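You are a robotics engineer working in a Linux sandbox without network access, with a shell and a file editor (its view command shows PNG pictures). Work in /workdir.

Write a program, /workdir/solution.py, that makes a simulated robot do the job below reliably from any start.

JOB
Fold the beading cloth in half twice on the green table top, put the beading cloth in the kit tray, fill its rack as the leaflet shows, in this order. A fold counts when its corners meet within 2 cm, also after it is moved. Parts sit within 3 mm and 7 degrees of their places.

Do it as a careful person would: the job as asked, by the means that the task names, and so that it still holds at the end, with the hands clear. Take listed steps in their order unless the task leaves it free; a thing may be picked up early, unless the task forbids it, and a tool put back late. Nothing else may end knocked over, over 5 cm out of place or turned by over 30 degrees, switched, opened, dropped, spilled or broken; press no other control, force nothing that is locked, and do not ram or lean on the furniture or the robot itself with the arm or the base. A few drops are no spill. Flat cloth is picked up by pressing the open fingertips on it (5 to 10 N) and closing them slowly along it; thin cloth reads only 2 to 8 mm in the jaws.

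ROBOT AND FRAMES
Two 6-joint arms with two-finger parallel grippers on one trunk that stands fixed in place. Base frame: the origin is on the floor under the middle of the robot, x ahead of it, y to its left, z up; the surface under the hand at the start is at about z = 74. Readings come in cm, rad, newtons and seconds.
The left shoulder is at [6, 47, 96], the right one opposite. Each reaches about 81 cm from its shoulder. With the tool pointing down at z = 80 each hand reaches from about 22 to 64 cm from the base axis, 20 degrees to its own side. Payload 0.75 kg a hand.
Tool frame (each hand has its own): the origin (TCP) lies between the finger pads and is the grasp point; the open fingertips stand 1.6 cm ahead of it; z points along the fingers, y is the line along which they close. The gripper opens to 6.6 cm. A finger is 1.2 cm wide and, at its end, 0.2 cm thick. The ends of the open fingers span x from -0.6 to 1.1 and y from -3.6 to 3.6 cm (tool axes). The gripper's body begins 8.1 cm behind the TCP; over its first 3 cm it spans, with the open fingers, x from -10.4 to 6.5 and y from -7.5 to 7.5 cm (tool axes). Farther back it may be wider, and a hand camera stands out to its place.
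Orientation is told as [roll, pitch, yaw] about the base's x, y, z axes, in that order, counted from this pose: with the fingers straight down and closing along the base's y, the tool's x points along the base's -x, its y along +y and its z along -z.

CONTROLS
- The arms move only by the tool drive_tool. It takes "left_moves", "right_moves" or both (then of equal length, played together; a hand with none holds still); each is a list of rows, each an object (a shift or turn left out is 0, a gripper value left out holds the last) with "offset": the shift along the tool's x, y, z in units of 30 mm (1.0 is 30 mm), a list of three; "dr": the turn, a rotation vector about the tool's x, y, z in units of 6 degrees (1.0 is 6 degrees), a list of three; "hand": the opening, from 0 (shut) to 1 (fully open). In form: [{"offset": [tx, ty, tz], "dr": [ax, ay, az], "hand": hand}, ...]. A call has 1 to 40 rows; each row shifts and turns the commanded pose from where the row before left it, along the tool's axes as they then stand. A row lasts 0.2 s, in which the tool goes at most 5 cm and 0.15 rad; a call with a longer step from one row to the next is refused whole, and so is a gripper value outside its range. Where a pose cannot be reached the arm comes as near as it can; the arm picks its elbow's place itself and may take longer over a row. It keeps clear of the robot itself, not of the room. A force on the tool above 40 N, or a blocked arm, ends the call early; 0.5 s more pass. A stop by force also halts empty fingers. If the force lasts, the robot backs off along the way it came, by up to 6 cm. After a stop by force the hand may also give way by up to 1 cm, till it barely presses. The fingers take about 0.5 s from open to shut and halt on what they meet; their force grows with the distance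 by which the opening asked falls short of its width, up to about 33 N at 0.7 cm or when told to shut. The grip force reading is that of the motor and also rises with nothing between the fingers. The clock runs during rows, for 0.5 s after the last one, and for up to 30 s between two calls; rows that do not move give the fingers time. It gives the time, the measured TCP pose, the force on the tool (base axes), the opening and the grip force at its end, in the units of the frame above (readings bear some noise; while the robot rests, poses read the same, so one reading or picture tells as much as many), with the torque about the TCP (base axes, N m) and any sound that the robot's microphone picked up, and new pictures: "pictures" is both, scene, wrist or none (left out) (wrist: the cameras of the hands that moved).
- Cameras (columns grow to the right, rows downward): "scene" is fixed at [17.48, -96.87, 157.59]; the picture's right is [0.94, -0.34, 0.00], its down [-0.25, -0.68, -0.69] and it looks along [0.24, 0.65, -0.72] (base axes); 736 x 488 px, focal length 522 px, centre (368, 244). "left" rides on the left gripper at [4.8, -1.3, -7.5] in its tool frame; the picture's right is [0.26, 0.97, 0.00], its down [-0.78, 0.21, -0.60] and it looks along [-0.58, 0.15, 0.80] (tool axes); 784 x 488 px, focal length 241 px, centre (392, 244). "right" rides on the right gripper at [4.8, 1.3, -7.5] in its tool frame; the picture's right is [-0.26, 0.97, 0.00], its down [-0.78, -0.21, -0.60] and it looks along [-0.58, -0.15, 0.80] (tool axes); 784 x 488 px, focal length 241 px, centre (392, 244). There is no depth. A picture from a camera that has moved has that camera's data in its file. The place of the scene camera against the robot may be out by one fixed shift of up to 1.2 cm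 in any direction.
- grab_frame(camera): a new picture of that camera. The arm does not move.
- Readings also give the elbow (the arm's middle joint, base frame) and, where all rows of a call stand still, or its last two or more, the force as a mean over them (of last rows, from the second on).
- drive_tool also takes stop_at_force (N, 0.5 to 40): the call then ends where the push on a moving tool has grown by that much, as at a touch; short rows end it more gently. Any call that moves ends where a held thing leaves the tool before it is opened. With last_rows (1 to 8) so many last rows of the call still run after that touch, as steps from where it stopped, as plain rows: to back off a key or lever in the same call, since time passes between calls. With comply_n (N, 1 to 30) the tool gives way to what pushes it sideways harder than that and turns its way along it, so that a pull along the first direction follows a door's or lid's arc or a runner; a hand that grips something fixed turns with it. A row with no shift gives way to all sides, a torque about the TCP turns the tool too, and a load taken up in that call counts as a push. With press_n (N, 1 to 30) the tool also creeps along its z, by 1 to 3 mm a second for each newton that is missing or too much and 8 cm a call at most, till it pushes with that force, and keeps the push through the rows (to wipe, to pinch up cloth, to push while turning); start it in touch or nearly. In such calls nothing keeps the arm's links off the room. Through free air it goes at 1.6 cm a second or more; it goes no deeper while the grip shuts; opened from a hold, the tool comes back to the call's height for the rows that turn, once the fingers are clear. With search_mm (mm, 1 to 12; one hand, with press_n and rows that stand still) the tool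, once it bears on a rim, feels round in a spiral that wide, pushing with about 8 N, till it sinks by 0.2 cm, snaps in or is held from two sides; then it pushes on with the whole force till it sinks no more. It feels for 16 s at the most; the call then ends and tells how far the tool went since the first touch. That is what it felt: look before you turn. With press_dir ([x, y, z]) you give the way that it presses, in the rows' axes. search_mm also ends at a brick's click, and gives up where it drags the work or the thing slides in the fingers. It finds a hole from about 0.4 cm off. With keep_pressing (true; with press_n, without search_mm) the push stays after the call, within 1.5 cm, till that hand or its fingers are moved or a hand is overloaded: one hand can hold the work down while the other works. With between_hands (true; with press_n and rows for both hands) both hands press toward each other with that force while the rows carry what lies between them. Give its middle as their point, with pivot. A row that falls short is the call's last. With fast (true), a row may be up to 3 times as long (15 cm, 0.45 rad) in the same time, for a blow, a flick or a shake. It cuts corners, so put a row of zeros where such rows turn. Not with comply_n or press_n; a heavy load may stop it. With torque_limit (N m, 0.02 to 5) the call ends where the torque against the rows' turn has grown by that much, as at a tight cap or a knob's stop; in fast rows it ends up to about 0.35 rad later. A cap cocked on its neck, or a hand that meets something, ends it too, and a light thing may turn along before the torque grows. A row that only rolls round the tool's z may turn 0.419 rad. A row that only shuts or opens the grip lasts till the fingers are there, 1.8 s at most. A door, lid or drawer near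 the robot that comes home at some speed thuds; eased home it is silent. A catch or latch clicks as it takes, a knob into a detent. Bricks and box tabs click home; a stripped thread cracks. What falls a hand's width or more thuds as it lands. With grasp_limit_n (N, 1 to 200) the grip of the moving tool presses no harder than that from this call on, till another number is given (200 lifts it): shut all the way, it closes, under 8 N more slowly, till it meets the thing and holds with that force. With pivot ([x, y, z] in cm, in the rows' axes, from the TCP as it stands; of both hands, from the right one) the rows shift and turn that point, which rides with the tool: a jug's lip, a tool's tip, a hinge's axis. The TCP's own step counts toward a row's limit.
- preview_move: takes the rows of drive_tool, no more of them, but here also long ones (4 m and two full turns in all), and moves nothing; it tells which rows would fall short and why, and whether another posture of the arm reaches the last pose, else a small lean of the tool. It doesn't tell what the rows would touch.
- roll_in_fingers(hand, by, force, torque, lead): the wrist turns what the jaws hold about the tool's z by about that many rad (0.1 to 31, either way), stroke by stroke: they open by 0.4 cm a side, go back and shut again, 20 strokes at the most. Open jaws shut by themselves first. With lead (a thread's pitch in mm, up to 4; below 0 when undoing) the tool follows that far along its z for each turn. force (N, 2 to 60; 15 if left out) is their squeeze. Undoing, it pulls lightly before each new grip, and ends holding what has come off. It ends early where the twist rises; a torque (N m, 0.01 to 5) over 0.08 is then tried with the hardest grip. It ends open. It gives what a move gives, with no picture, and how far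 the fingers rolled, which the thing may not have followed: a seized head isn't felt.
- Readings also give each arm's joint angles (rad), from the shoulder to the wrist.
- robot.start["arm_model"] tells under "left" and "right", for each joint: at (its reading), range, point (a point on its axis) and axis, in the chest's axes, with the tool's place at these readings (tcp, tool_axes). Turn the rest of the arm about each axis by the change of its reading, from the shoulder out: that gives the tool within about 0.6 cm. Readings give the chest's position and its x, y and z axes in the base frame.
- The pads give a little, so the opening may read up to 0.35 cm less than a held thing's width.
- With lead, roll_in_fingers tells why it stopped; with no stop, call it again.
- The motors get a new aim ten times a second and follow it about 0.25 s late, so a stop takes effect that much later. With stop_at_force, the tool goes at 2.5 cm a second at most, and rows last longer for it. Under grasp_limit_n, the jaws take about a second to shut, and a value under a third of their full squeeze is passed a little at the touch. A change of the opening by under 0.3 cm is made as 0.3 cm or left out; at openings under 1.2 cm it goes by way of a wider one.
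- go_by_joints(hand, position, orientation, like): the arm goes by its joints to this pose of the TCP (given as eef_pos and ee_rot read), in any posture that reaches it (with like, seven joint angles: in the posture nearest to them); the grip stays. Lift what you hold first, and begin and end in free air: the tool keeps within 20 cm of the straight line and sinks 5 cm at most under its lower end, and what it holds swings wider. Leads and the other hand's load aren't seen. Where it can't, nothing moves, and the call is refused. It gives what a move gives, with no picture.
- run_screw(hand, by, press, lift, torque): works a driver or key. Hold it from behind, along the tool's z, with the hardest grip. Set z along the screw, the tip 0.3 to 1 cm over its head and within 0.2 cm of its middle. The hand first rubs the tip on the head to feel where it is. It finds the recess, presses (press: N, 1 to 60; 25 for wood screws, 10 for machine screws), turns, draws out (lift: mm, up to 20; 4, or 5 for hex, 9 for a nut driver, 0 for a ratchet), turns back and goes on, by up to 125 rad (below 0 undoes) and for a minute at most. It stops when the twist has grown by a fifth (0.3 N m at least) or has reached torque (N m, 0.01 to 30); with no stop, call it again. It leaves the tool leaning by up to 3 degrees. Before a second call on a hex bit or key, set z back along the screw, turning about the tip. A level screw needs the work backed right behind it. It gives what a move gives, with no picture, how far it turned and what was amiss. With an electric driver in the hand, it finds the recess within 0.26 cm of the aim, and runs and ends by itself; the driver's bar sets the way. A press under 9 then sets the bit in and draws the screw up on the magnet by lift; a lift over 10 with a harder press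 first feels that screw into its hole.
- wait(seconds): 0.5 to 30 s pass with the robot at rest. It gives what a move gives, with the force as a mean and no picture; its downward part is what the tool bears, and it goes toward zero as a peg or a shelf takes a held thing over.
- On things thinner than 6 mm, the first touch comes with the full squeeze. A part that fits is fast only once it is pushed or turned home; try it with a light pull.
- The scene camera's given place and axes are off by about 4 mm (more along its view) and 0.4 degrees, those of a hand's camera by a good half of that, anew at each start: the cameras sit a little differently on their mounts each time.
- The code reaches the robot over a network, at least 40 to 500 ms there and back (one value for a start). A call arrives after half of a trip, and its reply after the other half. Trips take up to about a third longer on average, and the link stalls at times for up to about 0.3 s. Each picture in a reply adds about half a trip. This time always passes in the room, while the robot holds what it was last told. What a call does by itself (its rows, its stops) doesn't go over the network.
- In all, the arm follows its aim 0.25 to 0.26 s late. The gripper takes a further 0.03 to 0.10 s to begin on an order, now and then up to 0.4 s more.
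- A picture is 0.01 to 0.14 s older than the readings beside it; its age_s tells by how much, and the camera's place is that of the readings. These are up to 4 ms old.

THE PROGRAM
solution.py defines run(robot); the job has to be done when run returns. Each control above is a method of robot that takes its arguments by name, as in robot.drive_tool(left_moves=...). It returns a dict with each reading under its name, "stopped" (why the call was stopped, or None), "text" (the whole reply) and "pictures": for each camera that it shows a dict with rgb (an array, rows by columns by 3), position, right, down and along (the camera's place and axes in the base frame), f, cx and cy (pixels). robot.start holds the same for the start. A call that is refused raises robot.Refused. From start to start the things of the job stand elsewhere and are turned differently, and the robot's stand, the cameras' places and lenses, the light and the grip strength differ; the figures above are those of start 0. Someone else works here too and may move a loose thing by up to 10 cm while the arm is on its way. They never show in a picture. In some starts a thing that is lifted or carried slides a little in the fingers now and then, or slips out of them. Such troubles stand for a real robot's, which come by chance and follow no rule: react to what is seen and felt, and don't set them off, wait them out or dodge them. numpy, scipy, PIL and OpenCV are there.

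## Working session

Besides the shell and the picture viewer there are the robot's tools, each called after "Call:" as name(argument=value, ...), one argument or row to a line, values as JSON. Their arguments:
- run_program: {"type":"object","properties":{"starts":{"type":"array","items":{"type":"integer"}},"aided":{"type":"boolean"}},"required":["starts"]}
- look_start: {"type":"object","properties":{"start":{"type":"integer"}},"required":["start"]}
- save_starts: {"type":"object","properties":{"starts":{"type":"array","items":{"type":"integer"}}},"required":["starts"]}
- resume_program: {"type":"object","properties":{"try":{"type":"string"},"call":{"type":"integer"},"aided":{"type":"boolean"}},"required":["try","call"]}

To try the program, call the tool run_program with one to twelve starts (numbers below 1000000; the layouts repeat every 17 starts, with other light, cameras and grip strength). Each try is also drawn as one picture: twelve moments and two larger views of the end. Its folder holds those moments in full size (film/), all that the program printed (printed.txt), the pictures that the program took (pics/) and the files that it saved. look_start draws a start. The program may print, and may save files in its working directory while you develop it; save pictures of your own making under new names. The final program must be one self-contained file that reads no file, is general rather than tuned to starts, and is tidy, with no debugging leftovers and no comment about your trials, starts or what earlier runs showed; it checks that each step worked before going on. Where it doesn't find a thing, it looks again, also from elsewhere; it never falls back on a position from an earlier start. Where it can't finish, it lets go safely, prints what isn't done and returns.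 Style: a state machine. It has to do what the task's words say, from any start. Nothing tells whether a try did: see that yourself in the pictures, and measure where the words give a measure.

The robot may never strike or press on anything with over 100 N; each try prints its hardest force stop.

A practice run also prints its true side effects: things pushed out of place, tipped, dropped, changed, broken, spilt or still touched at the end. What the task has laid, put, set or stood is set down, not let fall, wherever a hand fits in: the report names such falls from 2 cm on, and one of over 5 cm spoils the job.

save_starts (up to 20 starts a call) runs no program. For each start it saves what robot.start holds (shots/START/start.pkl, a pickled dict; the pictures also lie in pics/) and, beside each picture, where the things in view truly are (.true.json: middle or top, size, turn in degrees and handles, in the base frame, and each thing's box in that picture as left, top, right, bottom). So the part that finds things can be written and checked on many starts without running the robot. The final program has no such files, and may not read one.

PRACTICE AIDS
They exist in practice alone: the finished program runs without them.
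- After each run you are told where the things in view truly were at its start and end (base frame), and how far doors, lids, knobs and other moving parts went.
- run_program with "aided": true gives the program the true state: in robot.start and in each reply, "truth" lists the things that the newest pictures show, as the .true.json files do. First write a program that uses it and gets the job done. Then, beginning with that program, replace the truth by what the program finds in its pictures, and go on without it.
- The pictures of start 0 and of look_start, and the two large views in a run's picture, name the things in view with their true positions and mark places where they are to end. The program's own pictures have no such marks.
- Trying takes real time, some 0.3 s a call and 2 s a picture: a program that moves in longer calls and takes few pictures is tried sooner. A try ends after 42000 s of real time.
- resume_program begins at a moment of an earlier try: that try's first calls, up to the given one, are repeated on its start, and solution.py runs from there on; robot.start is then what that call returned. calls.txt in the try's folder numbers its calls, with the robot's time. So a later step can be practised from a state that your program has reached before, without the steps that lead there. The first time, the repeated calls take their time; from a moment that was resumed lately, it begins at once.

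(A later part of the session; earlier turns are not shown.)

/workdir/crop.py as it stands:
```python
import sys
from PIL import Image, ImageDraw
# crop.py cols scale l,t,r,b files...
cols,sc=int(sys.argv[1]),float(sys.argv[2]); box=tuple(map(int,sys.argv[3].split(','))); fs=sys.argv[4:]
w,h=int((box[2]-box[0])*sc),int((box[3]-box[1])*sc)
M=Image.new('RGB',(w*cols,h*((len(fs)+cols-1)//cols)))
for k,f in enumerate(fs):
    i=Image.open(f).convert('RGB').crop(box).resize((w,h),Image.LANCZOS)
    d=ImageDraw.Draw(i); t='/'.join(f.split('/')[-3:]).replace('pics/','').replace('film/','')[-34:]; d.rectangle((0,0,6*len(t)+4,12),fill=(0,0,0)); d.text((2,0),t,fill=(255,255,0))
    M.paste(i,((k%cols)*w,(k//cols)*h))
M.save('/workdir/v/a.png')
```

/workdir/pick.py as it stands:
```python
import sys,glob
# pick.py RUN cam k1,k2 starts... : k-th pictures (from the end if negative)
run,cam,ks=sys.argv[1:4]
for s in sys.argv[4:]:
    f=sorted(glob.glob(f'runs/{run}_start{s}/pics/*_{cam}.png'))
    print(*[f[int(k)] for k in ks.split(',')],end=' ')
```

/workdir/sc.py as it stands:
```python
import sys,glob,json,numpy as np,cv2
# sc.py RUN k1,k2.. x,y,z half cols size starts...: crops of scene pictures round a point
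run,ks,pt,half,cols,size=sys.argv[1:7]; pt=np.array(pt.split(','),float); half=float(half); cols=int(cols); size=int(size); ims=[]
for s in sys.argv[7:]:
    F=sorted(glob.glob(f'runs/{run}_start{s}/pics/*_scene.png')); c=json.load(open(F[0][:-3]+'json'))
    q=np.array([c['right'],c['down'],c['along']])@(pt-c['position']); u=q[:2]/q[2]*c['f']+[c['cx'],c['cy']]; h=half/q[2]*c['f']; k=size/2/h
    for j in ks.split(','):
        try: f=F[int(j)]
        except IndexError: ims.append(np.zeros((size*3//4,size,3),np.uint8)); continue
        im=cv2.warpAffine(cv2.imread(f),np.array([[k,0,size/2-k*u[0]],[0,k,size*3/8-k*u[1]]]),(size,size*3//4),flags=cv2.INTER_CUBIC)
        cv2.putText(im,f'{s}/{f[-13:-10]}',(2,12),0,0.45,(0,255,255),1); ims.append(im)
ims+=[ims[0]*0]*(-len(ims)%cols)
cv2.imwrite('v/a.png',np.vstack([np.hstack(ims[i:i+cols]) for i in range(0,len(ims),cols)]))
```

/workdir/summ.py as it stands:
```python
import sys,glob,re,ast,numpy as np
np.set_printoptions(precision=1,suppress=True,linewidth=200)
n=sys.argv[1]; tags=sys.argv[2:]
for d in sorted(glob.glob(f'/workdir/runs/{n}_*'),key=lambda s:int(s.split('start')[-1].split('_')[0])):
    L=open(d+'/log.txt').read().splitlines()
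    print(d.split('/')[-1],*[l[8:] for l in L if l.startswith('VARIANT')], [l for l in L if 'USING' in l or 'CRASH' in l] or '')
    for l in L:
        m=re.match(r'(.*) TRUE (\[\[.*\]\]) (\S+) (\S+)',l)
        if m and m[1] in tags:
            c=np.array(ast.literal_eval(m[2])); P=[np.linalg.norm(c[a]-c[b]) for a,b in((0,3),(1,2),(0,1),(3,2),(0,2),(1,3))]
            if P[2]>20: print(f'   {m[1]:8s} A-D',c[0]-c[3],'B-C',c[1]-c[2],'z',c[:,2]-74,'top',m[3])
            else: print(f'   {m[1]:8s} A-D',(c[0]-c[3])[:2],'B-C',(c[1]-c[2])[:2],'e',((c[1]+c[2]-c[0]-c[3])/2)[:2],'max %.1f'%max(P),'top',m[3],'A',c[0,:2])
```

Call:
run_program(
  starts=[34,35,36,37,38,39,40,44,45,46,47,48],
  aided=true,
)

```text
start 34: the program ran to its end; ended at 89 s after 36 calls; force stops 0; side effects: none; picture: runs/024_start34/film.png
truly, at the start (base frame, cm): beading cloth middle [44.0, -3.5, 74.1], its own corners [[25.8, 11.6, 74.1], [28.9, -20.6, 74.1], [61.1, -18.0, 74.1], [58.0, 14.2, 74.1]], 100% lying open; green table top top [54.5, -2.0, 74.0], turned -90.0 degrees; kit tray top [50.0, -35.5, 74.5], turned -90.0 degrees; sample tube middle [43.9, 29.5, 77.2], turned -24.0 degrees; sample tube middle [60.3, 28.6, 77.2], turned 61.0 degrees; sample tube middle [33.1, 22.4, 77.2], turned 148.0 degrees; needle case middle [43.4, 19.3, 77.2], turned -96.0 degrees; thread bobbin middle [27.0, 18.9, 75.1], turned 99.0 degrees; thread bobbin middle [48.9, 23.3, 75.1], turned 152.0 degrees; beeswax cake middle [55.8, 21.7, 75.7], turned -166.0 degrees; kit tray middle [46.0, -35.5, 77.5], turned -90.0 degrees
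truly, at the end (base frame, cm): beading cloth middle [48.5, -34.5, 75.0], its own corners [[41.4, -25.5, 74.8], [41.3, -25.8, 74.9], [39.9, -29.2, 75.2], [41.6, -26.4, 74.6]], 28% lying open; green table top top [54.5, -2.0, 74.0], turned -90.0 degrees; kit tray top [50.0, -35.5, 74.5], turned -90.0 degrees; sample tube middle [43.9, 29.5, 77.2], turned -24.0 degrees; sample tube middle [60.3, 28.6, 77.2], turned 61.0 degrees; sample tube middle [33.1, 22.4, 77.2], turned 148.0 degrees; needle case middle [43.4, 19.3, 77.2], turned -96.0 degrees; thread bobbin middle [27.0, 18.9, 75.1], turned 99.0 degrees; thread bobbin middle [48.9, 23.3, 75.1], turned 152.0 degrees; beeswax cake middle [55.8, 21.7, 75.7], turned -166.0 degrees; kit tray middle [46.0, -35.5, 77.5], turned -90.0 degrees; leaflet middle [74.0, -37.3, 87.3], turned -91.0 degrees

start 35: the program ran to its end; ended at 88 s after 37 calls; force stops 0; side effects: none; picture: runs/024_start35/film.png
truly, at the start (base frame, cm): beading cloth middle [43.1, -0.8, 74.1], its own corners [[25.3, 14.8, 74.1], [27.6, -17.5, 74.1], [59.9, -15.7, 74.1], [57.5, 16.5, 74.1]], 100% lying open; green table top top [54.5, -2.0, 74.0], turned -90.0 degrees; kit tray top [50.0, -35.5, 74.5], turned -90.0 degrees; sample tube middle [45.4, 28.0, 77.2], turned -21.0 degrees; sample tube middle [46.6, 37.7, 77.2], turned -137.0 degrees; sample tube middle [60.1, 34.9, 77.2], turned 57.0 degrees; needle case middle [29.8, 27.4, 77.2], turned -75.0 degrees; thread bobbin middle [39.8, 34.6, 75.1], turned -140.0 degrees; thread bobbin middle [30.2, 40.5, 75.1], turned 169.0 degrees; beeswax cake middle [35.4, 22.7, 75.7], turned -44.0 degrees; kit tray middle [46.0, -35.5, 77.5], turned -90.0 degrees
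truly, at the end (base frame, cm): beading cloth middle [49.1, -34.0, 75.0], its own corners [[42.7, -24.6, 74.8], [42.2, -25.3, 74.9], [39.8, -29.2, 74.7], [42.8, -25.4, 74.6]], 29% lying open; green table top top [54.5, -2.0, 74.0], turned -90.0 degrees; kit tray top [50.0, -35.5, 74.5], turned -90.0 degrees; sample tube middle [45.4, 28.0, 77.2], turned -21.0 degrees; sample tube middle [46.6, 37.7, 77.2], turned -137.0 degrees; sample tube middle [60.1, 34.9, 77.2], turned 57.0 degrees; needle case middle [29.8, 27.4, 77.2], turned -75.0 degrees; thread bobbin middle [39.8, 34.6, 75.1], turned -140.0 degrees; thread bobbin middle [30.2, 40.5, 75.1], turned 169.0 degrees; beeswax cake middle [35.4, 22.7, 75.7], turned -44.0 degrees; kit tray middle [46.0, -35.5, 77.5], turned -90.0 degrees; leaflet middle [74.1, -39.2, 87.3], turned -89.0 degrees

start 36: the program ran to its end; ended at 107 s after 37 calls; force stops 0; side effects: none; picture: runs/024_start36/film.png
truly, at the start (base frame, cm): beading cloth middle [38.9, 1.9, 74.1], its own corners [[21.8, 18.2, 74.1], [22.9, -14.2, 74.1], [55.2, -13.7, 74.1], [54.1, 18.6, 74.1]], 100% lying open; green table top top [49.5, 3.0, 74.0], turned -90.0 degrees; kit tray top [45.0, -30.5, 74.5], turned -90.0 degrees; sample tube middle [32.9, 26.0, 77.2], turned 72.0 degrees; sample tube middle [52.4, 30.8, 77.2], turned -77.0 degrees; sample tube middle [32.3, 40.4, 77.2], turned -54.0 degrees; needle case middle [37.2, 35.8, 77.2], turned -64.0 degrees; thread bobbin middle [37.5, 29.0, 75.1], turned 85.0 degrees; thread bobbin middle [44.9, 41.6, 75.1], turned 65.0 degrees; beeswax cake middle [36.6, 55.4, 75.7], turned 62.0 degrees; kit tray middle [41.0, -30.5, 77.5], turned -90.0 degrees
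truly, at the end (base frame, cm): beading cloth middle [44.3, -30.4, 75.1], its own corners [[36.2, -23.5, 74.7], [35.4, -23.4, 74.9], [35.2, -24.1, 75.2], [36.8, -23.6, 74.6]], 27% lying open; green table top top [49.5, 3.0, 74.0], turned -90.0 degrees; kit tray top [45.0, -30.5, 74.5], turned -90.0 degrees; sample tube middle [32.9, 26.0, 77.2], turned 72.0 degrees; sample tube middle [52.4, 30.8, 77.2], turned -77.0 degrees; sample tube middle [32.3, 40.4, 77.2], turned -54.0 degrees; needle case middle [37.2, 35.8, 77.2], turned -64.0 degrees; thread bobbin middle [37.5, 29.0, 75.1], turned 85.0 degrees; thread bobbin middle [44.9, 41.6, 75.1], turned 65.0 degrees; beeswax cake middle [36.6, 55.4, 75.7], turned 62.0 degrees; kit tray middle [41.0, -30.5, 77.5], turned -90.0 degrees; leaflet middle [69.4, -31.2, 87.3], turned -91.0 degrees

start 37: the program ran to its end; ended at 111 s after 45 calls; force stops 0; side effects: none; picture: runs/024_start37/film.png
truly, at the start (base frame, cm): beading cloth middle [45.4, -3.2, 74.1], its own corners [[26.7, 11.4, 74.1], [30.9, -20.7, 74.1], [63.0, -17.2, 74.1], [58.8, 14.9, 74.1]], 100% lying open; green table top top [54.5, -2.0, 74.0], turned -90.0 degrees; kit tray top [50.0, -35.5, 74.5], turned -90.0 degrees; sample tube middle [42.2, 32.1, 77.2], turned 40.0 degrees; sample tube middle [35.0, 19.2, 77.2], turned -174.0 degrees; sample tube middle [40.8, 19.1, 77.2], turned 44.0 degrees; needle case middle [33.6, 35.0, 77.2], turned -117.0 degrees; thread bobbin middle [35.0, 44.6, 75.1], turned 138.0 degrees; thread bobbin middle [48.4, 41.5, 75.1], turned -67.0 degrees; beeswax cake middle [30.6, 26.5, 75.7], turned -24.0 degrees; kit tray middle [46.0, -35.5, 77.5], turned -90.0 degrees
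truly, at the end (base frame, cm): beading cloth middle [49.8, -35.0, 75.1], its own corners [[39.8, -29.8, 74.8], [41.5, -27.7, 74.7], [41.5, -28.6, 75.1], [40.3, -30.1, 74.6]], 28% lying open; green table top top [54.5, -2.0, 74.0], turned -90.0 degrees; kit tray top [50.0, -35.5, 74.5], turned -90.0 degrees; sample tube middle [42.2, 32.1, 77.2], turned 40.0 degrees; sample tube middle [35.0, 19.2, 77.2], turned -174.0 degrees; sample tube middle [40.8, 19.1, 77.2], turned 44.0 degrees; needle case middle [33.6, 35.0, 77.2], turned -117.0 degrees; thread bobbin middle [35.0, 44.6, 75.1], turned 138.0 degrees; thread bobbin middle [48.4, 41.5, 75.1], turned -67.0 degrees; beeswax cake middle [30.6, 26.5, 75.7], turned -24.0 degrees; kit tray middle [46.0, -35.5, 77.5], turned -90.0 degrees; leaflet middle [74.9, -37.8, 87.3], turned -90.0 degrees

start 38: the program ran to its end; ended at 109 s after 45 calls; force stops 0; side effects: none; picture: runs/024_start38/film.png
truly, at the start (base frame, cm): beading cloth middle [44.9, -0.8, 74.1], its own corners [[27.8, 15.5, 74.1], [28.8, -16.8, 74.1], [61.1, -16.4, 74.1], [60.1, 15.9, 74.1]], 100% lying open; green table top top [54.5, -2.0, 74.0], turned -90.0 degrees; kit tray top [50.0, -35.5, 74.5], turned -90.0 degrees; sample tube middle [32.6, 49.4, 77.2], turned -91.0 degrees; sample tube middle [34.0, 26.2, 77.2], turned 34.0 degrees; sample tube middle [37.0, 38.4, 77.2], turned -169.0 degrees; needle case middle [47.4, 19.1, 77.2], turned -80.0 degrees; thread bobbin middle [37.8, 47.8, 75.1], turned -40.0 degrees; thread bobbin middle [43.0, 23.6, 75.1], turned -31.0 degrees; beeswax cake middle [56.9, 22.9, 75.7], turned -15.0 degrees; kit tray middle [46.0, -35.5, 77.5], turned -90.0 degrees
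truly, at the end (base frame, cm): beading cloth middle [48.7, -35.7, 75.0], its own corners [[40.4, -28.6, 74.8], [39.7, -29.2, 74.9], [39.9, -29.5, 75.1], [40.8, -29.1, 74.6]], 27% lying open; green table top top [54.5, -2.0, 74.0], turned -90.0 degrees; kit tray top [50.0, -35.5, 74.5], turned -90.0 degrees; sample tube middle [32.6, 49.4, 77.2], turned -91.0 degrees; sample tube middle [34.0, 26.2, 77.2], turned 34.0 degrees; sample tube middle [37.0, 38.4, 77.2], turned -169.0 degrees; needle case middle [47.4, 19.1, 77.2], turned -80.0 degrees; thread bobbin middle [37.8, 47.8, 75.1], turned -40.0 degrees; thread bobbin middle [43.0, 23.6, 75.1], turned -31.0 degrees; beeswax cake middle [56.9, 22.9, 75.7], turned -15.0 degrees; kit tray middle [46.0, -35.5, 77.5], turned -90.0 degrees; leaflet middle [74.5, -33.6, 87.3], turned -89.0 degrees

start 39: the program ran to its end; ended at 89 s after 37 calls; force stops 0; side effects: none; picture: runs/024_start39/film.png
truly, at the start (base frame, cm): beading cloth middle [44.7, -4.2, 74.1], its own corners [[28.2, 12.7, 74.1], [28.1, -19.7, 74.1], [60.4, -20.3, 74.1], [60.5, 11.9, 74.1]], 100% lying open; green table top top [54.5, -2.0, 74.0], turned -90.0 degrees; kit tray top [50.0, -35.5, 74.5], turned -90.0 degrees; sample tube middle [61.6, 25.1, 77.2], turned -39.0 degrees; sample tube middle [36.2, 20.5, 77.2], turned -32.0 degrees; sample tube middle [34.7, 45.3, 77.2], turned -157.0 degrees; needle case middle [44.9, 35.3, 77.2], turned -100.0 degrees; thread bobbin middle [27.2, 17.8, 75.1], turned -12.0 degrees; thread bobbin middle [55.8, 37.7, 75.1], turned -144.0 degrees; beeswax cake middle [32.0, 28.9, 75.7], turned 170.0 degrees; kit tray middle [46.0, -35.5, 77.5], turned -90.0 degrees
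truly, at the end (base frame, cm): beading cloth middle [48.7, -34.1, 75.0], its own corners [[41.4, -25.2, 74.8], [41.0, -25.9, 74.9], [39.1, -30.2, 74.9], [41.7, -25.9, 74.6]], 29% lying open; green table top top [54.5, -2.0, 74.0], turned -90.0 degrees; kit tray top [50.0, -35.5, 74.5], turned -90.0 degrees; sample tube middle [61.6, 25.1, 77.2], turned -39.0 degrees; sample tube middle [36.2, 20.5, 77.2], turned -32.0 degrees; sample tube middle [34.7, 45.3, 77.2], turned -157.0 degrees; needle case middle [44.9, 35.3, 77.2], turned -100.0 degrees; thread bobbin middle [27.2, 17.8, 75.1], turned -12.0 degrees; thread bobbin middle [55.8, 37.7, 75.1], turned -144.0 degrees; beeswax cake middle [32.0, 28.9, 75.7], turned 170.0 degrees; kit tray middle [46.0, -35.5, 77.5], turned -90.0 degrees; leaflet middle [74.2, -27.9, 87.3], turned -90.0 degrees

start 40: the program ran to its end; ended at 111 s after 40 calls; force stops 0; side effects: none; picture: runs/024_start40/film.png
truly, at the start (base frame, cm): beading cloth middle [49.6, 0.8, 74.1], its own corners [[32.3, 16.8, 74.1], [33.8, -15.5, 74.1], [66.1, -14.5, 74.1], [64.5, 17.7, 74.1]], 100% lying open; green table top top [59.5, 3.0, 74.0], turned -90.0 degrees; kit tray top [55.0, -30.5, 74.5], turned -90.0 degrees; sample tube middle [60.6, 35.7, 77.2], turned -172.0 degrees; sample tube middle [32.8, 32.9, 77.2], turned -83.0 degrees; sample tube middle [41.4, 51.8, 77.2], turned -52.0 degrees; needle case middle [38.1, 35.2, 77.2], turned -90.0 degrees; thread bobbin middle [56.8, 44.3, 75.1], turned 25.0 degrees; thread bobbin middle [52.5, 27.3, 75.1], turned -8.0 degrees; beeswax cake middle [34.6, 40.2, 75.7], turned -114.0 degrees; kit tray middle [51.0, -30.5, 77.5], turned -90.0 degrees
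truly, at the end (base frame, cm): beading cloth middle [53.7, -29.9, 75.1], its own corners [[44.0, -25.3, 74.8], [44.3, -23.5, 74.8], [44.4, -24.5, 75.0], [44.5, -25.7, 74.6]], 28% lying open; green table top top [59.5, 3.0, 74.0], turned -90.0 degrees; kit tray top [55.0, -30.6, 74.5], turned -90.0 degrees; sample tube middle [60.6, 35.7, 77.2], turned -172.0 degrees; sample tube middle [32.8, 32.9, 77.2], turned -83.0 degrees; sample tube middle [41.4, 51.8, 77.2], turned -52.0 degrees; needle case middle [38.1, 35.2, 77.2], turned -90.0 degrees; thread bobbin middle [56.8, 44.3, 75.1], turned 25.0 degrees; thread bobbin middle [52.5, 27.3, 75.1], turned -8.0 degrees; beeswax cake middle [34.6, 40.2, 75.7], turned -114.0 degrees; kit tray middle [51.0, -30.6, 77.5], turned -90.0 degrees; leaflet middle [78.8, -32.4, 87.3], turned -90.0 degrees

start 44: the program ran to its end; ended at 104 s after 43 calls; force stops 0; side effects: none; picture: runs/024_start44/film.png
truly, at the start (base frame, cm): beading cloth middle [51.6, 9.9, 74.1], its own corners [[33.6, 25.4, 74.1], [36.2, -6.9, 74.1], [68.5, -4.9, 74.1], [65.9, 27.3, 74.1]], 100% lying open; green table top top [59.5, 8.0, 74.0], turned -90.0 degrees; kit tray top [55.0, -25.5, 74.5], turned -90.0 degrees; sample tube middle [44.2, 35.5, 77.2], turned 123.0 degrees; sample tube middle [41.8, 28.5, 77.2], turned 164.0 degrees; sample tube middle [56.7, 31.7, 77.2], turned -134.0 degrees; needle case middle [33.1, 35.3, 77.2], turned -56.0 degrees; thread bobbin middle [35.2, 27.9, 75.1], turned 140.0 degrees; thread bobbin middle [59.7, 55.6, 75.1], turned 47.0 degrees; beeswax cake middle [36.7, 45.4, 75.7], turned -88.0 degrees; kit tray middle [51.0, -25.5, 77.5], turned -90.0 degrees
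truly, at the end (base frame, cm): beading cloth middle [54.7, -25.3, 75.1], its own corners [[46.9, -18.1, 74.7], [46.5, -17.5, 74.9], [46.6, -18.1, 75.1], [47.2, -18.3, 74.6]], 26% lying open; green table top top [59.5, 8.0, 74.0], turned -90.0 degrees; kit tray top [55.0, -25.5, 74.5], turned -90.0 degrees; sample tube middle [44.2, 35.5, 77.2], turned 123.0 degrees; sample tube middle [41.8, 28.5, 77.2], turned 164.0 degrees; sample tube middle [56.7, 31.7, 77.2], turned -134.0 degrees; needle case middle [33.1, 35.3, 77.2], turned -56.0 degrees; thread bobbin middle [35.2, 27.9, 75.1], turned 140.0 degrees; thread bobbin middle [59.7, 55.6, 75.1], turned 47.0 degrees; beeswax cake middle [36.7, 45.4, 75.7], turned -88.0 degrees; kit tray middle [51.0, -25.5, 77.5], turned -90.0 degrees; leaflet middle [79.0, -28.1, 87.3], turned -91.0 degrees

start 45: the program ran to its end; ended at 104 s after 38 calls; force stops 0; side effects: none; picture: runs/024_start45/film.png
truly, at the start (base frame, cm): beading cloth middle [49.6, 0.0, 74.1], its own corners [[32.2, 16.0, 74.1], [33.8, -16.3, 74.1], [66.1, -15.3, 74.1], [64.5, 16.9, 74.1]], 100% lying open; green table top top [59.5, -2.0, 74.0], turned -90.0 degrees; kit tray top [55.0, -35.5, 74.5], turned -90.0 degrees; sample tube middle [58.2, 32.4, 77.2], turned -90.0 degrees; sample tube middle [47.4, 26.0, 77.2], turned 60.0 degrees; sample tube middle [41.1, 42.5, 77.2], turned -151.0 degrees; needle case middle [42.4, 28.0, 77.2], turned -74.0 degrees; thread bobbin middle [36.5, 36.3, 75.1], turned 29.0 degrees; thread bobbin middle [63.4, 44.1, 75.1], turned 97.0 degrees; beeswax cake middle [38.1, 26.0, 75.7], turned -96.0 degrees; kit tray middle [51.0, -35.5, 77.5], turned -90.0 degrees
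truly, at the end (base frame, cm): beading cloth middle [54.0, -33.6, 75.1], its own corners [[46.8, -24.5, 74.7], [47.3, -24.4, 74.9], [47.1, -27.6, 75.2], [47.1, -25.5, 74.6]], 27% lying open; green table top top [59.5, -2.0, 74.0], turned -90.0 degrees; kit tray top [55.0, -35.5, 74.5], turned -90.0 degrees; sample tube middle [58.2, 32.4, 77.2], turned -90.0 degrees; sample tube middle [47.4, 26.0, 77.2], turned 60.0 degrees; sample tube middle [41.1, 42.5, 77.2], turned -151.0 degrees; needle case middle [42.4, 28.0, 77.2], turned -74.0 degrees; thread bobbin middle [36.5, 36.3, 75.1], turned 29.0 degrees; thread bobbin middle [63.4, 44.1, 75.1], turned 97.0 degrees; beeswax cake middle [38.1, 26.0, 75.7], turned -96.0 degrees; kit tray middle [51.0, -35.5, 77.5], turned -90.0 degrees; leaflet middle [79.9, -37.0, 87.3], turned -90.0 degrees

start 46: the program ran to its end; ended at 89 s after 36 calls; force stops 0; side effects: none; picture: runs/024_start46/film.png
truly, at the start (base frame, cm): beading cloth middle [38.5, -6.9, 74.1], its own corners [[20.7, 8.8, 74.1], [22.9, -23.5, 74.1], [55.2, -21.9, 74.1], [53.0, 10.3, 74.1]], 100% lying open; green table top top [49.5, -7.0, 74.0], turned -90.0 degrees; kit tray top [45.0, -40.5, 74.5], turned -90.0 degrees; sample tube middle [52.0, 35.1, 77.2], turned 145.0 degrees; sample tube middle [37.5, 31.7, 77.2], turned -78.0 degrees; sample tube middle [56.3, 22.1, 77.2], turned -84.0 degrees; needle case middle [26.5, 13.1, 77.2], turned -75.0 degrees; thread bobbin middle [36.5, 18.6, 75.1], turned 109.0 degrees; thread bobbin middle [37.9, 14.0, 75.1], turned 4.0 degrees; beeswax cake middle [45.7, 24.8, 75.7], turned 29.0 degrees; kit tray middle [41.0, -40.5, 77.5], turned -90.0 degrees
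truly, at the end (base frame, cm): beading cloth middle [44.5, -39.7, 75.0], its own corners [[37.2, -31.3, 74.7], [36.7, -31.7, 74.9], [36.1, -33.0, 75.2], [37.8, -31.5, 74.6]], 27% lying open; green table top top [49.5, -7.0, 74.0], turned -90.0 degrees; kit tray top [45.0, -40.5, 74.5], turned -90.0 degrees; sample tube middle [52.0, 35.1, 77.2], turned 145.0 degrees; sample tube middle [37.5, 31.7, 77.2], turned -78.0 degrees; sample tube middle [56.3, 22.1, 77.2], turned -84.0 degrees; needle case middle [26.5, 13.1, 77.2], turned -75.0 degrees; thread bobbin middle [36.5, 18.6, 75.1], turned 109.0 degrees; thread bobbin middle [37.9, 14.0, 75.1], turned 4.0 degrees; beeswax cake middle [45.7, 24.8, 75.7], turned 29.0 degrees; kit tray middle [41.0, -40.5, 77.5], turned -90.0 degrees; leaflet middle [69.3, -39.0, 87.3], turned -91.0 degrees

start 47: the program ran to its end; ended at 110 s after 39 calls; force stops 0; side effects: none; picture: runs/024_start47/film.png
truly, at the start (base frame, cm): beading cloth middle [46.6, 9.9, 74.1], its own corners [[28.6, 25.4, 74.1], [31.2, -6.9, 74.1], [63.5, -4.9, 74.1], [60.9, 27.3, 74.1]], 100% lying open; green table top top [54.5, 8.0, 74.0], turned -90.0 degrees; kit tray top [50.0, -25.5, 74.5], turned -90.0 degrees; sample tube middle [63.4, 32.3, 77.2], turned -65.0 degrees; sample tube middle [36.7, 34.4, 77.2], turned 143.0 degrees; sample tube middle [28.7, 40.2, 77.2], turned -104.0 degrees; needle case middle [35.3, 43.7, 77.2], turned -66.0 degrees; thread bobbin middle [43.2, 38.9, 75.1], turned -78.0 degrees; thread bobbin middle [30.2, 34.4, 75.1], turned 158.0 degrees; beeswax cake middle [59.2, 39.1, 75.7], turned -39.0 degrees; kit tray middle [46.0, -25.5, 77.5], turned -90.0 degrees
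truly, at the end (base frame, cm): beading cloth middle [49.0, -24.7, 75.0], its own corners [[40.2, -18.4, 74.7], [40.4, -17.2, 74.9], [40.4, -18.1, 75.1], [40.6, -19.3, 74.6]], 28% lying open; green table top top [54.5, 8.0, 74.0], turned -90.0 degrees; kit tray top [50.0, -25.5, 74.5], turned -90.0 degrees; sample tube middle [63.4, 32.3, 77.2], turned -65.0 degrees; sample tube middle [36.7, 34.4, 77.2], turned 143.0 degrees; sample tube middle [28.7, 40.2, 77.2], turned -104.0 degrees; needle case middle [35.3, 43.7, 77.2], turned -66.0 degrees; thread bobbin middle [43.2, 38.9, 75.1], turned -78.0 degrees; thread bobbin middle [30.2, 34.4, 75.1], turned 158.0 degrees; beeswax cake middle [59.2, 39.1, 75.7], turned -39.0 degrees; kit tray middle [46.0, -25.5, 77.5], turned -90.0 degrees; leaflet middle [74.5, -28.5, 87.3], turned -89.0 degrees

start 48: the program ran to its end; ended at 114 s after 46 calls; force stops 0; side effects: none; picture: runs/024_start48/film.png
truly, at the start (base frame, cm): beading cloth middle [44.4, 4.0, 74.1], its own corners [[26.0, 18.9, 74.1], [29.6, -13.3, 74.1], [61.8, -10.2, 74.1], [58.1, 21.9, 74.1]], 100% lying open; green table top top [54.5, 3.0, 74.0], turned -90.0 degrees; kit tray top [50.0, -30.5, 74.5], turned -90.0 degrees; sample tube middle [50.7, 27.8, 77.2], turned 141.0 degrees; sample tube middle [29.4, 45.4, 77.2], turned 98.0 degrees; sample tube middle [34.8, 40.0, 77.2], turned -113.0 degrees; needle case middle [32.0, 23.4, 77.2], turned -117.0 degrees; thread bobbin middle [44.7, 44.1, 75.1], turned -136.0 degrees; thread bobbin middle [50.5, 37.8, 75.1], turned 80.0 degrees; beeswax cake middle [37.8, 28.7, 75.7], turned 38.0 degrees; kit tray middle [46.0, -30.5, 77.5], turned -90.0 degrees
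truly, at the end (base frame, cm): beading cloth middle [48.5, -28.9, 75.0], its own corners [[40.7, -20.3, 74.8], [40.6, -21.2, 74.9], [40.1, -23.5, 75.3], [40.9, -21.2, 74.6]], 27% lying open; green table top top [54.5, 3.0, 74.0], turned -90.0 degrees; kit tray top [50.0, -30.7, 74.5], turned -90.0 degrees; sample tube middle [50.7, 27.8, 77.2], turned 141.0 degrees; sample tube middle [29.4, 45.4, 77.2], turned 98.0 degrees; sample tube middle [34.8, 40.0, 77.2], turned -113.0 degrees; needle case middle [32.0, 23.4, 77.2], turned -117.0 degrees; thread bobbin middle [44.7, 44.1, 75.1], turned -136.0 degrees; beeswax cake middle [37.8, 28.7, 75.7], turned 38.0 degrees; kit tray middle [46.0, -30.7, 77.5], turned -90.0 degrees; leaflet middle [74.7, -32.8, 87.3], turned -90.0 degrees
```

```bash
cd /workdir; python3 summ.py 024 down2 FOLD2 SW1 SW2 pinch3 carry END | cut -c1-105; grep -h "OWNA\|SWEEP" runs/024_*/log.txt | tr '\n' ' ' | sed 's/\(\.[0-9][0-9]\)[0-9]*/\1/g'
```

```text
024_start34 5 (8, 3, 2) 
   down2    A-D [-0.3  0.9] B-C [-2.9  6.5] e [ 1.  -4.5] max 8.6 top 78.9 A [28.  4.]
   FOLD2    A-D [-0.3  0.9] B-C [-0.3  0.5] e [-0.6  0.3] max 1.4 top 76.2 A [28.  4.]
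   pinch3   A-D [-0.3  1. ] B-C [-0.3  0.8] e [-0.6  0.2] max 1.5 top 77.4 A [28.7  3.5]
   carry    A-D [-0.4  0.8] B-C [0.  2.9] e [-0.7 -1. ] max 3.0 top 82.2 A [ 37.7 -13.6]
   END      A-D [-0.2  0.9] B-C [1.4 3.4] e [-0.9 -1.6] max 4.0 top 77.0 A [ 41.4 -25.5]
024_start35 8 (9.6, 1, 1) 
   down2    A-D [-0.3  0.9] B-C [-3.3  6.3] e [ 1.1 -6. ] max 10.0 top 78.9 A [28.9  4.2]
   FOLD2    A-D [-0.4  0.8] B-C [-0.2  0.5] e [-0.8 -0.2] max 1.2 top 76.2 A [28.9  4.2]
   pinch3   A-D [-0.3  0.9] B-C [-0.1  0.6] e [-0.8 -0.1] max 1.2 top 78.3 A [29.8  4.1]
   carry    A-D [-0.5  0.8] B-C [0.6 4.2] e [-1.  -2.3] max 4.9 top 82.0 A [ 38.3 -12.7]
   END      A-D [-0.1  0.8] B-C [2.4 3.9] e [-1.8 -2.2] max 5.4 top 77.4 A [ 42.7 -24.6]
024_start36 9 (9.6, 1, 2) 
   down2    A-D [-0.4  0.8] B-C [-2.1  2.1] e [ 1.2 -7.5] max 9.4 top 78.9 A [28.3  4.4]
   FOLD2    A-D [-0.4  0.8] B-C [-0.4  0.4] e [-0.8  0.3] max 1.5 top 76.1 A [28.3  4.4]
   pinch3   A-D [-0.5  0.8] B-C [-0.3  0.4] e [-0.9  0.3] max 1.6 top 77.1 A [27.9  2.8]
   carry    A-D [-0.7  0.7] B-C [-0.3  0.3] e [-1.   0.1] max 1.6 top 81.3 A [ 33.1 -10.2]
   END      A-D [-0.6  0.1] B-C [0.2 0.7] e [-1.2 -0.2] max 1.8 top 77.2 A [ 36.2 -23.5]
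024_start37 3 (8, 2, 2) 
   down2    A-D [-0.3  0.7] B-C [-2.7  6.6] e [ 1.5 -4.7] max 8.9 top 78.8 A [27.7  4.1]
   FOLD2    A-D [-0.2  0.8] B-C [-0.4  0.2] e [2.4 1.8] max 3.3 top 76.8 A [32.1  8.8]
   SW2      A-D [-0.2  0.8] B-C [-0.5  0.2] e [2.3 1.8] max 3.3 top 76.6 A [32.1  8.8]
   SW1      A-D [-0.2  0.8] B-C [-0.6 -0.1] e [2.5 2. ] max 3.6 top 76.6 A [32.1  8.8]
   pinch3   A-D [-0.2  0.9] B-C [-0.6 -0.1] e [2.4 2.1] max 3.7 top 77.4 A [32.3  8.9]
   carry    A-D [-0.5  0.6] B-C [-0.3  0.5] e [1.1 2.5] max 3.1 top 81.5 A [ 37.8 -15.9]
   END      A-D [-0.5  0.3] B-C [0.  0.9] e [1.5 1.8] max 2.7 top 77.3 A [ 39.8 -29.8]
024_start38 0 (8, 1, 1) 
   down2    A-D [-0.2  0.9] B-C [-2.6  6.6] e [ 0.5 -4.8] max 8.8 top 78.6 A [28.3  4.5]
   FOLD2    A-D [-0.2  0.9] B-C [-0.3  0.2] e [-0.7  0. ] max 1.1 top 77.4 A [28.3  4.5]
   SW1      A-D [-0.2  0.9] B-C [-0.3  0.2] e [-0.7  0. ] max 1.1 top 77.1 A [28.3  4.5]
   SW2      A-D [-0.2  0.9] B-C [-0.3  0.2] e [-0.7  0. ] max 1.1 top 76.8 A [28.3  4.5]
   pinch3   A-D [-0.3  1. ] B-C [-0.3  0.2] e [-0.8  0. ] max 1.3 top 77.7 A [27.5  3. ]
   carry    A-D [-0.5  0.9] B-C [-0.4  0.2] e [-0.7 -0.2] max 1.2 top 81.9 A [ 38.2 -15.2]
   END      A-D [-0.4  0.5] B-C [-0.2  0.3] e [-0.8 -0.5] max 1.1 top 77.1 A [ 40.4 -28.6]
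024_start39 10 (9.6, 2, 1) 
   down2    A-D [-0.4  0.9] B-C [-2.6  7.4] e [ 0.9 -5.1] max 9.6 top 79.0 A [28.5  4.5]
   FOLD2    A-D [-0.3  0.8] B-C [-0.2  0.5] e [-0.5 -0.3] max 1.0 top 76.4 A [28.5  4.4]
   pinch3   A-D [-0.5  0.9] B-C [-0.2  0.8] e [-0.6 -0.5] max 1.4 top 78.0 A [27.3  2.3]
   carry    A-D [-0.5  0.8] B-C [0. 4.] e [-0.6 -2.4] max 4.8 top 82.0 A [ 36.7 -13.4]
   END      A-D [-0.3  0.7] B-C [1.9 4.3] e [-1.5 -2.5] max 5.5 top 77.3 A [ 41.4 -25.2]
024_start40 2 (8, 2, 1) 
   down2    A-D [-0.3  0.9] B-C [-2.6  5.9] e [ 0.9 -4.3] max 8.1 top 79.1 A [33.   4.1]
   FOLD2    A-D [-0.1  0.9] B-C [-0.6  0.1] e [2.3 3.1] max 4.4 top 78.9 A [36.4  7.5]
   SW1      A-D [-0.2  0.9] B-C [-0.6  0.1] e [2.3 3.1] max 4.3 top 76.0 A [36.4  7.4]
   pinch3   A-D [-0.4  0.9] B-C [-0.4  0.1] e [1.3 3.5] max 4.1 top 77.8 A [34.5  5.2]
   carry    A-D [-0.7  0.6] B-C [-0.5  0.8] e [-0.1  2.7] max 3.5 top 83.4 A [ 41.9 -13.6]
   END      A-D [-0.5  0.4] B-C [-0.1  1. ] e [0.1 1.5] max 2.2 top 77.5 A [ 44.  -25.3]
024_start44 4 (8, 3, 1) 
   down2    A-D [-0.4  0.9] B-C [-2.6  3.3] e [ 0.8 -6.1] max 8.6 top 78.9 A [33.   8.9]
   FOLD2    A-D [-0.4  0.9] B-C [-0.3  0.4] e [-0.6  0.9] max 1.8 top 76.2 A [33.   8.9]
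   pinch3   A-D [-0.5  1. ] B-C [-0.4  0.4] e [-0.5  0.8] max 1.8 top 77.0 A [33.2  8.5]
   carry    A-D [-0.5  0.6] B-C [-0.4  0.3] e [-0.6  0.5] max 1.5 top 81.6 A [43.9 -4.9]
   END      A-D [-0.3  0.2] B-C [-0.1  0.6] e [-0.5  0.4] max 1.1 top 77.3 A [ 46.9 -18.1]
024_start45 1 (8, 1, 2) 
   down2    A-D [-0.5  0.9] B-C [-1.5  7.4] e [ 1.9 -4.2] max 8.9 top 78.5 A [32.8  4.7]
   FOLD2    A-D [-0.5  0.9] B-C [-0.2  0.6] e [0.2 0.5] max 1.3 top 76.2 A [32.8  4.7]
   pinch3   A-D [-0.7  0.8] B-C [-0.3  0.5] e [-0.1  0.4] max 1.3 top 77.9 A [31.3  2.2]
   carry    A-D [-0.6  0.8] B-C [-1.   2.4] e [ 0.3 -0.4] max 2.6 top 82.0 A [ 42.3 -13.2]
   END      A-D [-0.3  1. ] B-C [0.2 3.2] e [ 0.3 -1. ] max 3.2 top 77.5 A [ 46.8 -24.5]
024_start46 6 (8, 1, 1) 
   down2    A-D [-0.5  1. ] B-C [-3.   6.1] e [ 0.9 -5. ] max 8.9 top 79.2 A [28.2  3.6]
   FOLD2    A-D [-0.5  1. ] B-C [-0.4  0.5] e [-0.7  0.2] max 1.5 top 76.3 A [28.3  3.8]
   pinch3   A-D [-0.5  1. ] B-C [-0.3  0.5] e [-0.7  0.1] max 1.4 top 77.6 A [27.7  2.4]
   carry    A-D [-0.6  0.9] B-C [0.2 1.2] e [-0.8 -0.3] max 1.6 top 81.8 A [ 34.5 -18.1]
   END      A-D [-0.6  0.2] B-C [0.6 1.3] e [-1.1 -1. ] max 2.3 top 77.0 A [ 37.2 -31.3]
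024_start47 7 (8, 2, 2) 
   down2    A-D [-0.3  0.9] B-C [-1.2  0.9] e [ 2.6 -7. ] max 8.6 top 78.9 A [26.8  7.4]
   FOLD2    A-D [-0.2  1. ] B-C [-0.7  0.2] e [1.5 2.3] max 3.3 top 76.3 A [30.9 11.6]
   pinch3   A-D [-0.2  1. ] B-C [-0.7  0.2] e [1.3 2.6] max 3.4 top 77.4 A [30.5 11. ]
   carry    A-D [-0.7  0.8] B-C [-0.5  0.6] e [-0.2  2.1] max 2.9 top 81.8 A [37.2 -7.3]
   END      A-D [-0.4  0.9] B-C [0.  0.9] e [-0.   1.2] max 2.1 top 76.9 A [ 40.2 -18.4]
024_start48 11 (9.6, 3, 2) 
   down2    A-D [-0.3  0.8] B-C [-3.1  7.7] e [ 1.5 -5.3] max 10.1 top 78.9 A [28.5  4.5]
   FOLD2    A-D [-0.3  0.8] B-C [-0.2  0.5] e [-0.4 -0.6] max 1.3 top 76.7 A [28.5  4.5]
   SW2      A-D [-0.3  0.8] B-C [-0.2  0.5] e [-0.4 -0.6] max 1.3 top 76.7 A [28.5  4.5]
   SW1      A-D [-0.3  0.8] B-C [-0.2  0.5] e [-0.4 -0.6] max 1.3 top 76.3 A [28.5  4.5]
   pinch3   A-D [-0.3  0.9] B-C [-0.4  0.6] e [-0.3 -0.7] max 1.5 top 77.3 A [28.4  3.9]
   carry    A-D [-0.5  0.7] B-C [-0.7  2. ] e [ 0.  -1.4] max 2.9 top 81.8 A [35.8 -9.9]
   END      A-D [-0.2  0.9] B-C [0.5 2.3] e [-0.4 -1.6] max 3.3 top 77.4 A [ 40.7 -20.3]
OWNA [-0.28 -0.35  0.  ] OWNA [-0.32 -0.2   0.  ] OWNA [-0.21 -0.39  0.  ] OWNA [-0.05 -0.05  0.  ] SWEEP 2 1.93 2.18 SWEEP 1 2.65 1.41 OWNA [-0.18 -0.3   0.  ] SWEEP 1 2.18 1.88 SWEEP 2 1.63 2.00 OWNA [-0.09 -0.4   0.  ] OWNA [-0.36 -0.05  0.  ] SWEEP 1 1.77 1.99 OWNA [ 0.01 -0.13  0.  ] OWNA [ 0.24 -0.4   0.  ] OWNA [-0.33  0.25  0.  ] OWNA [ 0.03 -0.11  0.  ] OWNA [-0.26 -0.16  0.  ] SWEEP 2 2.00 2.09 SWEEP 1 2.27 1.75 
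```

```bash
cd /workdir
for s in 34 35 39 45 48 46 36 38 44 37 40 47; do echo $s $(grep "^NIP" runs/024_start$s/log.txt | tail -1) $(grep -B1 "^carry TRUE" runs/024_start$s/log.txt | head -1| grep -o " o[0-9.]* g[0-9.]*") $(grep -B2 "^NIP" runs/024_start$s/log.txt | tail -3 | head -2 | grep -o " F[-0-9.]* T[-0-9.]*") $(grep "^ownQ" runs/024_start$s/log.txt | cut -c5-70); done; python3 crop.py 6 0.8 150,0,470,300 $(python3 pick.py 024 right -5,-4,-3 34 35 39 45 36 38 44 46)
```

```text
34 NIP out -0.94 z 0.14 r0 4.16 r1 4.02 mv 2.00 o 0.99 o0.78 g22.6 F14.5 T0.32 F13.8 T-0.02 [ 32.42 4. 29.42 -12.35 43.93 -11.11 42.84 5.36] [False
35 NIP out -0.65 z 0.25 r0 3.98 r1 4.46 mv 2.12 o 0.96 o0.68 g21.1 F13.9 T0.25 F14.1 T-0.11 [ 32.73 4.15 29.28 -12.35 44.84 -10.89 43.34 5.77] [False
39 NIP out -0.84 z 0.22 r0 3.85 r1 4.01 mv 2.15 o 0.79 o0.67 g25.7 F14.9 T0.22 F13.5 T-0.06 [ 33.71 4. 29.66 -12.2 44.14 -11.4 43.43 5.16] [False
45 NIP out -0.81 z 0.19 r0 3.71 r1 4.01 mv 2.00 o 0.96 o0.91 g29.2 F13.1 T0.26 F14.6 T-0.14 [ 36.24 4.45 33.84 -11.75 49.18 -10.94 48.8 5.59] [False
48 NIP out -0.90 z 0.19 r0 3.69 r1 3.77 mv 2.01 o 1.02 o0.93 g28.2 F15.7 T0.13 F12.5 T-0.12 [ 32.74 3.99 29.29 -12.06 44.66 -10.74 43.73 5.62] [False
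46 NIP out -0.79 z 0.08 r0 3.43 r1 3.27 mv 2.03 o 0.73 o0.48 g8.0 F13.9 T0.17 F13.3 T0.00 [ 32.27 4.2 29.27 -12. 43.75 -11.02 42.77 5.57] [False
36 NIP out -0.76 z 0.11 r0 4.46 r1 4.82 mv 2.10 o 0.80 o0.42 g4.9 F13.8 T0.21 F14.7 T-0.05 [ 32.24 4.46 28.79 -11.59 44.34 -10.52 42.73 6.13] [False
38 NIP out -0.91 z 0.39 r0 3.88 r1 4.25 mv 2.17 o 0.73 o0.35 g23.1 F14.1 T0.30 F15.1 T-0.15 [ 32.37 4.3 29.22 -12.05 44.03 -10.74 42.51 5.87] [False
44 NIP out -0.73 z 0.35 r0 4.26 r1 4.46 mv 1.96 o 1.26 o0.34 g8.3 F10.4 T0.17 F13.8 T-0.20 [34.56 9.12 32.46 -7.23 49.01 -6.17 47.55 10.8 ] [False False T
37 NIP out -0.84 z 0.23 r0 3.76 r1 4.27 mv 2.52 o 1.00 o0.86 g28.6 F13.6 T0.48 F14.4 T-0.07 [34.4 10.15 29.9 -5.9 45.93 -8.68 46.25 7.75] [False False T
40 NIP out -0.79 z 0.15 r0 3.84 r1 4.35 mv 2.33 o 0.79 o0.47 g7.5 F13.8 T0.15 F13.1 T0.01 [38.35 9.9 34.79 -7.05 50.16 -9.13 51.74 7.95] [ True False T
47 NIP out -0.88 z 0.23 r0 4.10 r1 4.68 mv 2.39 o 1.12 o0.75 g22.0 F12.5 T0.20 F14.1 T-0.14 [31.98 12.89 28.98 -3.61 44.69 -5.68 45.93 11.09] [False False T
```

View /workdir/v/a.png

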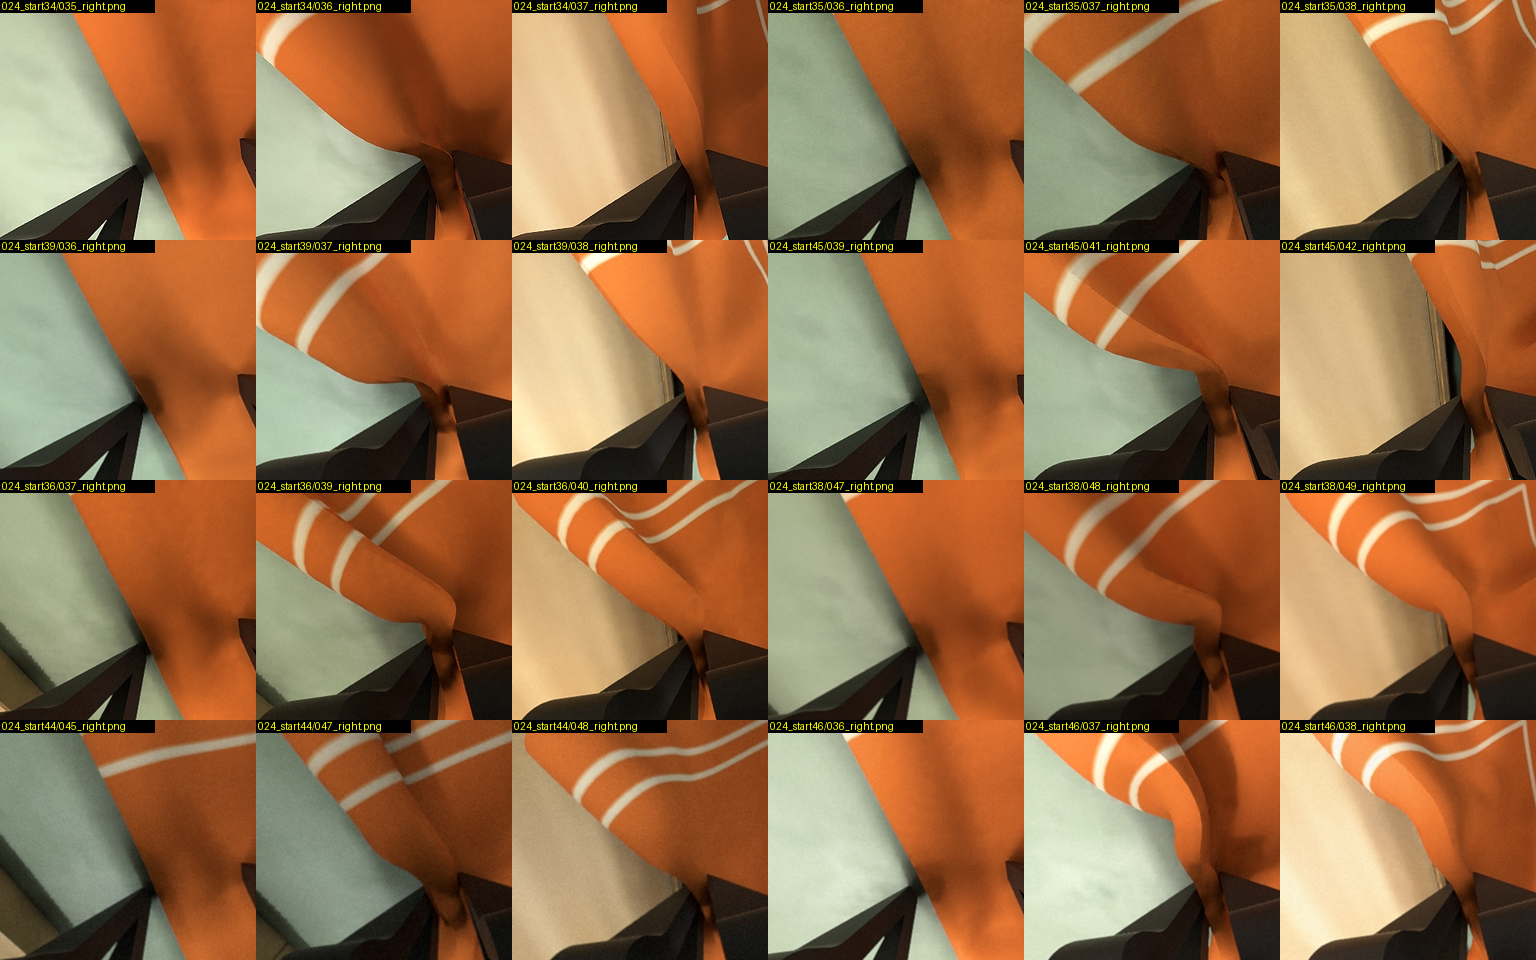

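```bash
cd /workdir; for s in 34 35 36 37 38 39 40 44 45 46 47 48; do echo $s $(grep VARIANT runs/023_start$s/log.txt | cut -c11-) $(grep "^NIP" runs/023_start$s/log.txt | tail -1) $(grep -A12 "^pinch3 TRUE" runs/023_start$s/log.txt | grep -o " o[0-9.]* g[0-9.]*" | head -3) $(python3 summ.py 023 pinch3 carry | grep -A2 "start$s" | grep -o "B-C \[[^]]*\] e \[[^]]*\]"); done; grep -A14 "^ownQ" runs/024_start36/log.txt | grep "^  \[" | cut -c1-120
```

```text
34 (5, 'v') NIP out -0.83 z 0.30 r0 9.02 r1 9.59 mv 1.50 o 0.37 o0.34 g32.9 o0.34 g33.1 o0.34 g33.1 B-C [-0.3 0.8] e [ 0.4 -0.1] B-C [-0.7 1. ] e [ 0.6 -0.2]
35 (5, 'u') NIP out -0.77 z 0.28 r0 4.10 r1 4.39 mv 2.23 o 0.72 o0.36 g9.5 o0.36 g9.9 o0.36 g10.0 B-C [-0.1 0.5] e [0.5 0.8] B-C [-0.3 0.6] e [0.6 0.7]
36 (3, 'v') NIP out -0.98 z 0.35 r0 8.88 r1 9.52 mv 1.90 o 0.34 o0.3 g30.4 o0.3 g30.7 o0.3 g30.6 B-C [-0.3 1.2] e [ 0.7 -0.2] B-C [-1. 1.3] e [ 1.1 -0.3]
37 (8, 'v') NIP out -0.90 z 0.40 r0 8.99 r1 9.67 mv 1.66 o 0.38 o0.35 g33.3 o0.35 g33.1 o0.35 g33.3 B-C [-0.1 0.5] e [ 0.6 -0.4] B-C [-0.3 0.7] e [ 0.6 -0.2]
38 (3, 'u') NIP out -0.85 z 0.44 r0 4.43 r1 4.40 mv 2.03 o 0.80 o0.44 g2.3 o0.44 g3.5 o0.44 g3.0 B-C [-0.1 0.5] e [0.2 0.2] B-C [-0.8 0.8] e [0.5 0.1]
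39 (5, 'v') NIP out -0.77 z 0.46 r0 8.92 r1 9.47 mv 1.49 o 0.47 o0.32 g32.0 o0.32 g31.8 o0.32 g32.2 B-C [-0.4 0.8] e [ 0.3 -0.2] B-C [-0.7 0.8] e [ 0.4 -0.3]
40 (5, 'u') NIP out -0.76 z 0.21 r0 4.21 r1 4.50 mv 2.22 o 0.86 o0.32 g32.4 o0.32 g33.2 o0.32 g33.4 B-C [-0.6 0.3] e [0.6 0.2] B-C [-0.7 1.1] e [ 0.5 -0.1]
44 (8, 'v') NIP out -0.91 z 0.46 r0 8.89 r1 10.11 mv 1.82 o 0.76 o0.36 g25.6 o0.36 g25.1 o0.36 g24.9 B-C [-0.4 0.3] e [0.4 1.3] B-C [-0.4 0.3] e [0.2 1. ]
45 (8, 'u') NIP out -0.77 z 0.23 r0 4.00 r1 4.14 mv 1.95 o 0.86 o0.86 g19.7 o0.83 g18.8 o0.83 g18.6 B-C [-0.4 0.1] e [-0.9 3.2] B-C [-0.3 2.7] e [-1.1 1.8]
46 (3, 'u') NIP out -0.75 z 0.22 r0 3.37 r1 3.36 mv 2.11 o 1.04 o0.76 g20.2 o0.76 g20.3 o0.76 g21.1 B-C [-0.1 0.7] e [ 0.7 -0.2] B-C [-0.3 2.5] e [ 0.8 -1. ]
47 (8, 'u') NIP out -0.63 z 0.23 r0 4.34 r1 4.87 mv 2.34 o 0.78 o0.34 g7.8 o0.34 g8.2 o0.34 g8.4 B-C [-0.2 0.2] e [0.5 1.4] B-C [-0.5 0.7] e [-0.1 1.1]
48 (3, 'v') NIP out -0.77 z 0.27 r0 9.09 r1 9.67 mv 1.46 o 0.67 o0.29 g32.8 o0.29 g33.2 o0.29 g33.0 B-C [-0.2 1.3] e [ 0.4 -0.8] B-C [-0.2 3. ] e [ 0.4 -1.5]
  [26] t77.7 w614 n5 r [36.56 -8.93 79.13] 3.61 F-3.2 T0.09 o5.17 g0.0 
  [27] t79.7 w620 n5 r [36.89 -8.58 77.24] 4.69 F2.7 T0.07 o5.17 g0.0 
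  [28] t81.6 w626 n5 r [37.08 -9.65 76.65] 4.21 F1.4 T0.11 o5.17 g0.0 
  [29] t83.7 w633 n5 r [37.08 -9.55 76.71] 4.54 F0.6 T0.10 o5.17 g0.1 
  [30] t85.4 w641 n4 r [37.2  -9.43 75.78] 4.97 F13.4 T0.58 o5.21 g1.3 press_n press_dir 
  [31] t87.6 w658 n6 r [37.2  -9.43 75.76] 4.46 F13.8 T0.21 o5.21 g0.8 press_n comply_n press_dir pictures 
  [32] t92.3 w727 n18 r [37.92 -7.32 75.77] 4.82 F14.7 T-0.05 o0.8 g16.2 press_n press_dir pictures 
  [33] t96.1 w784 n12 r [ 44.6  -18.21  80.42] 18.77 F-4.6 T-0.01 o0.42 g4.9 pictures 
```

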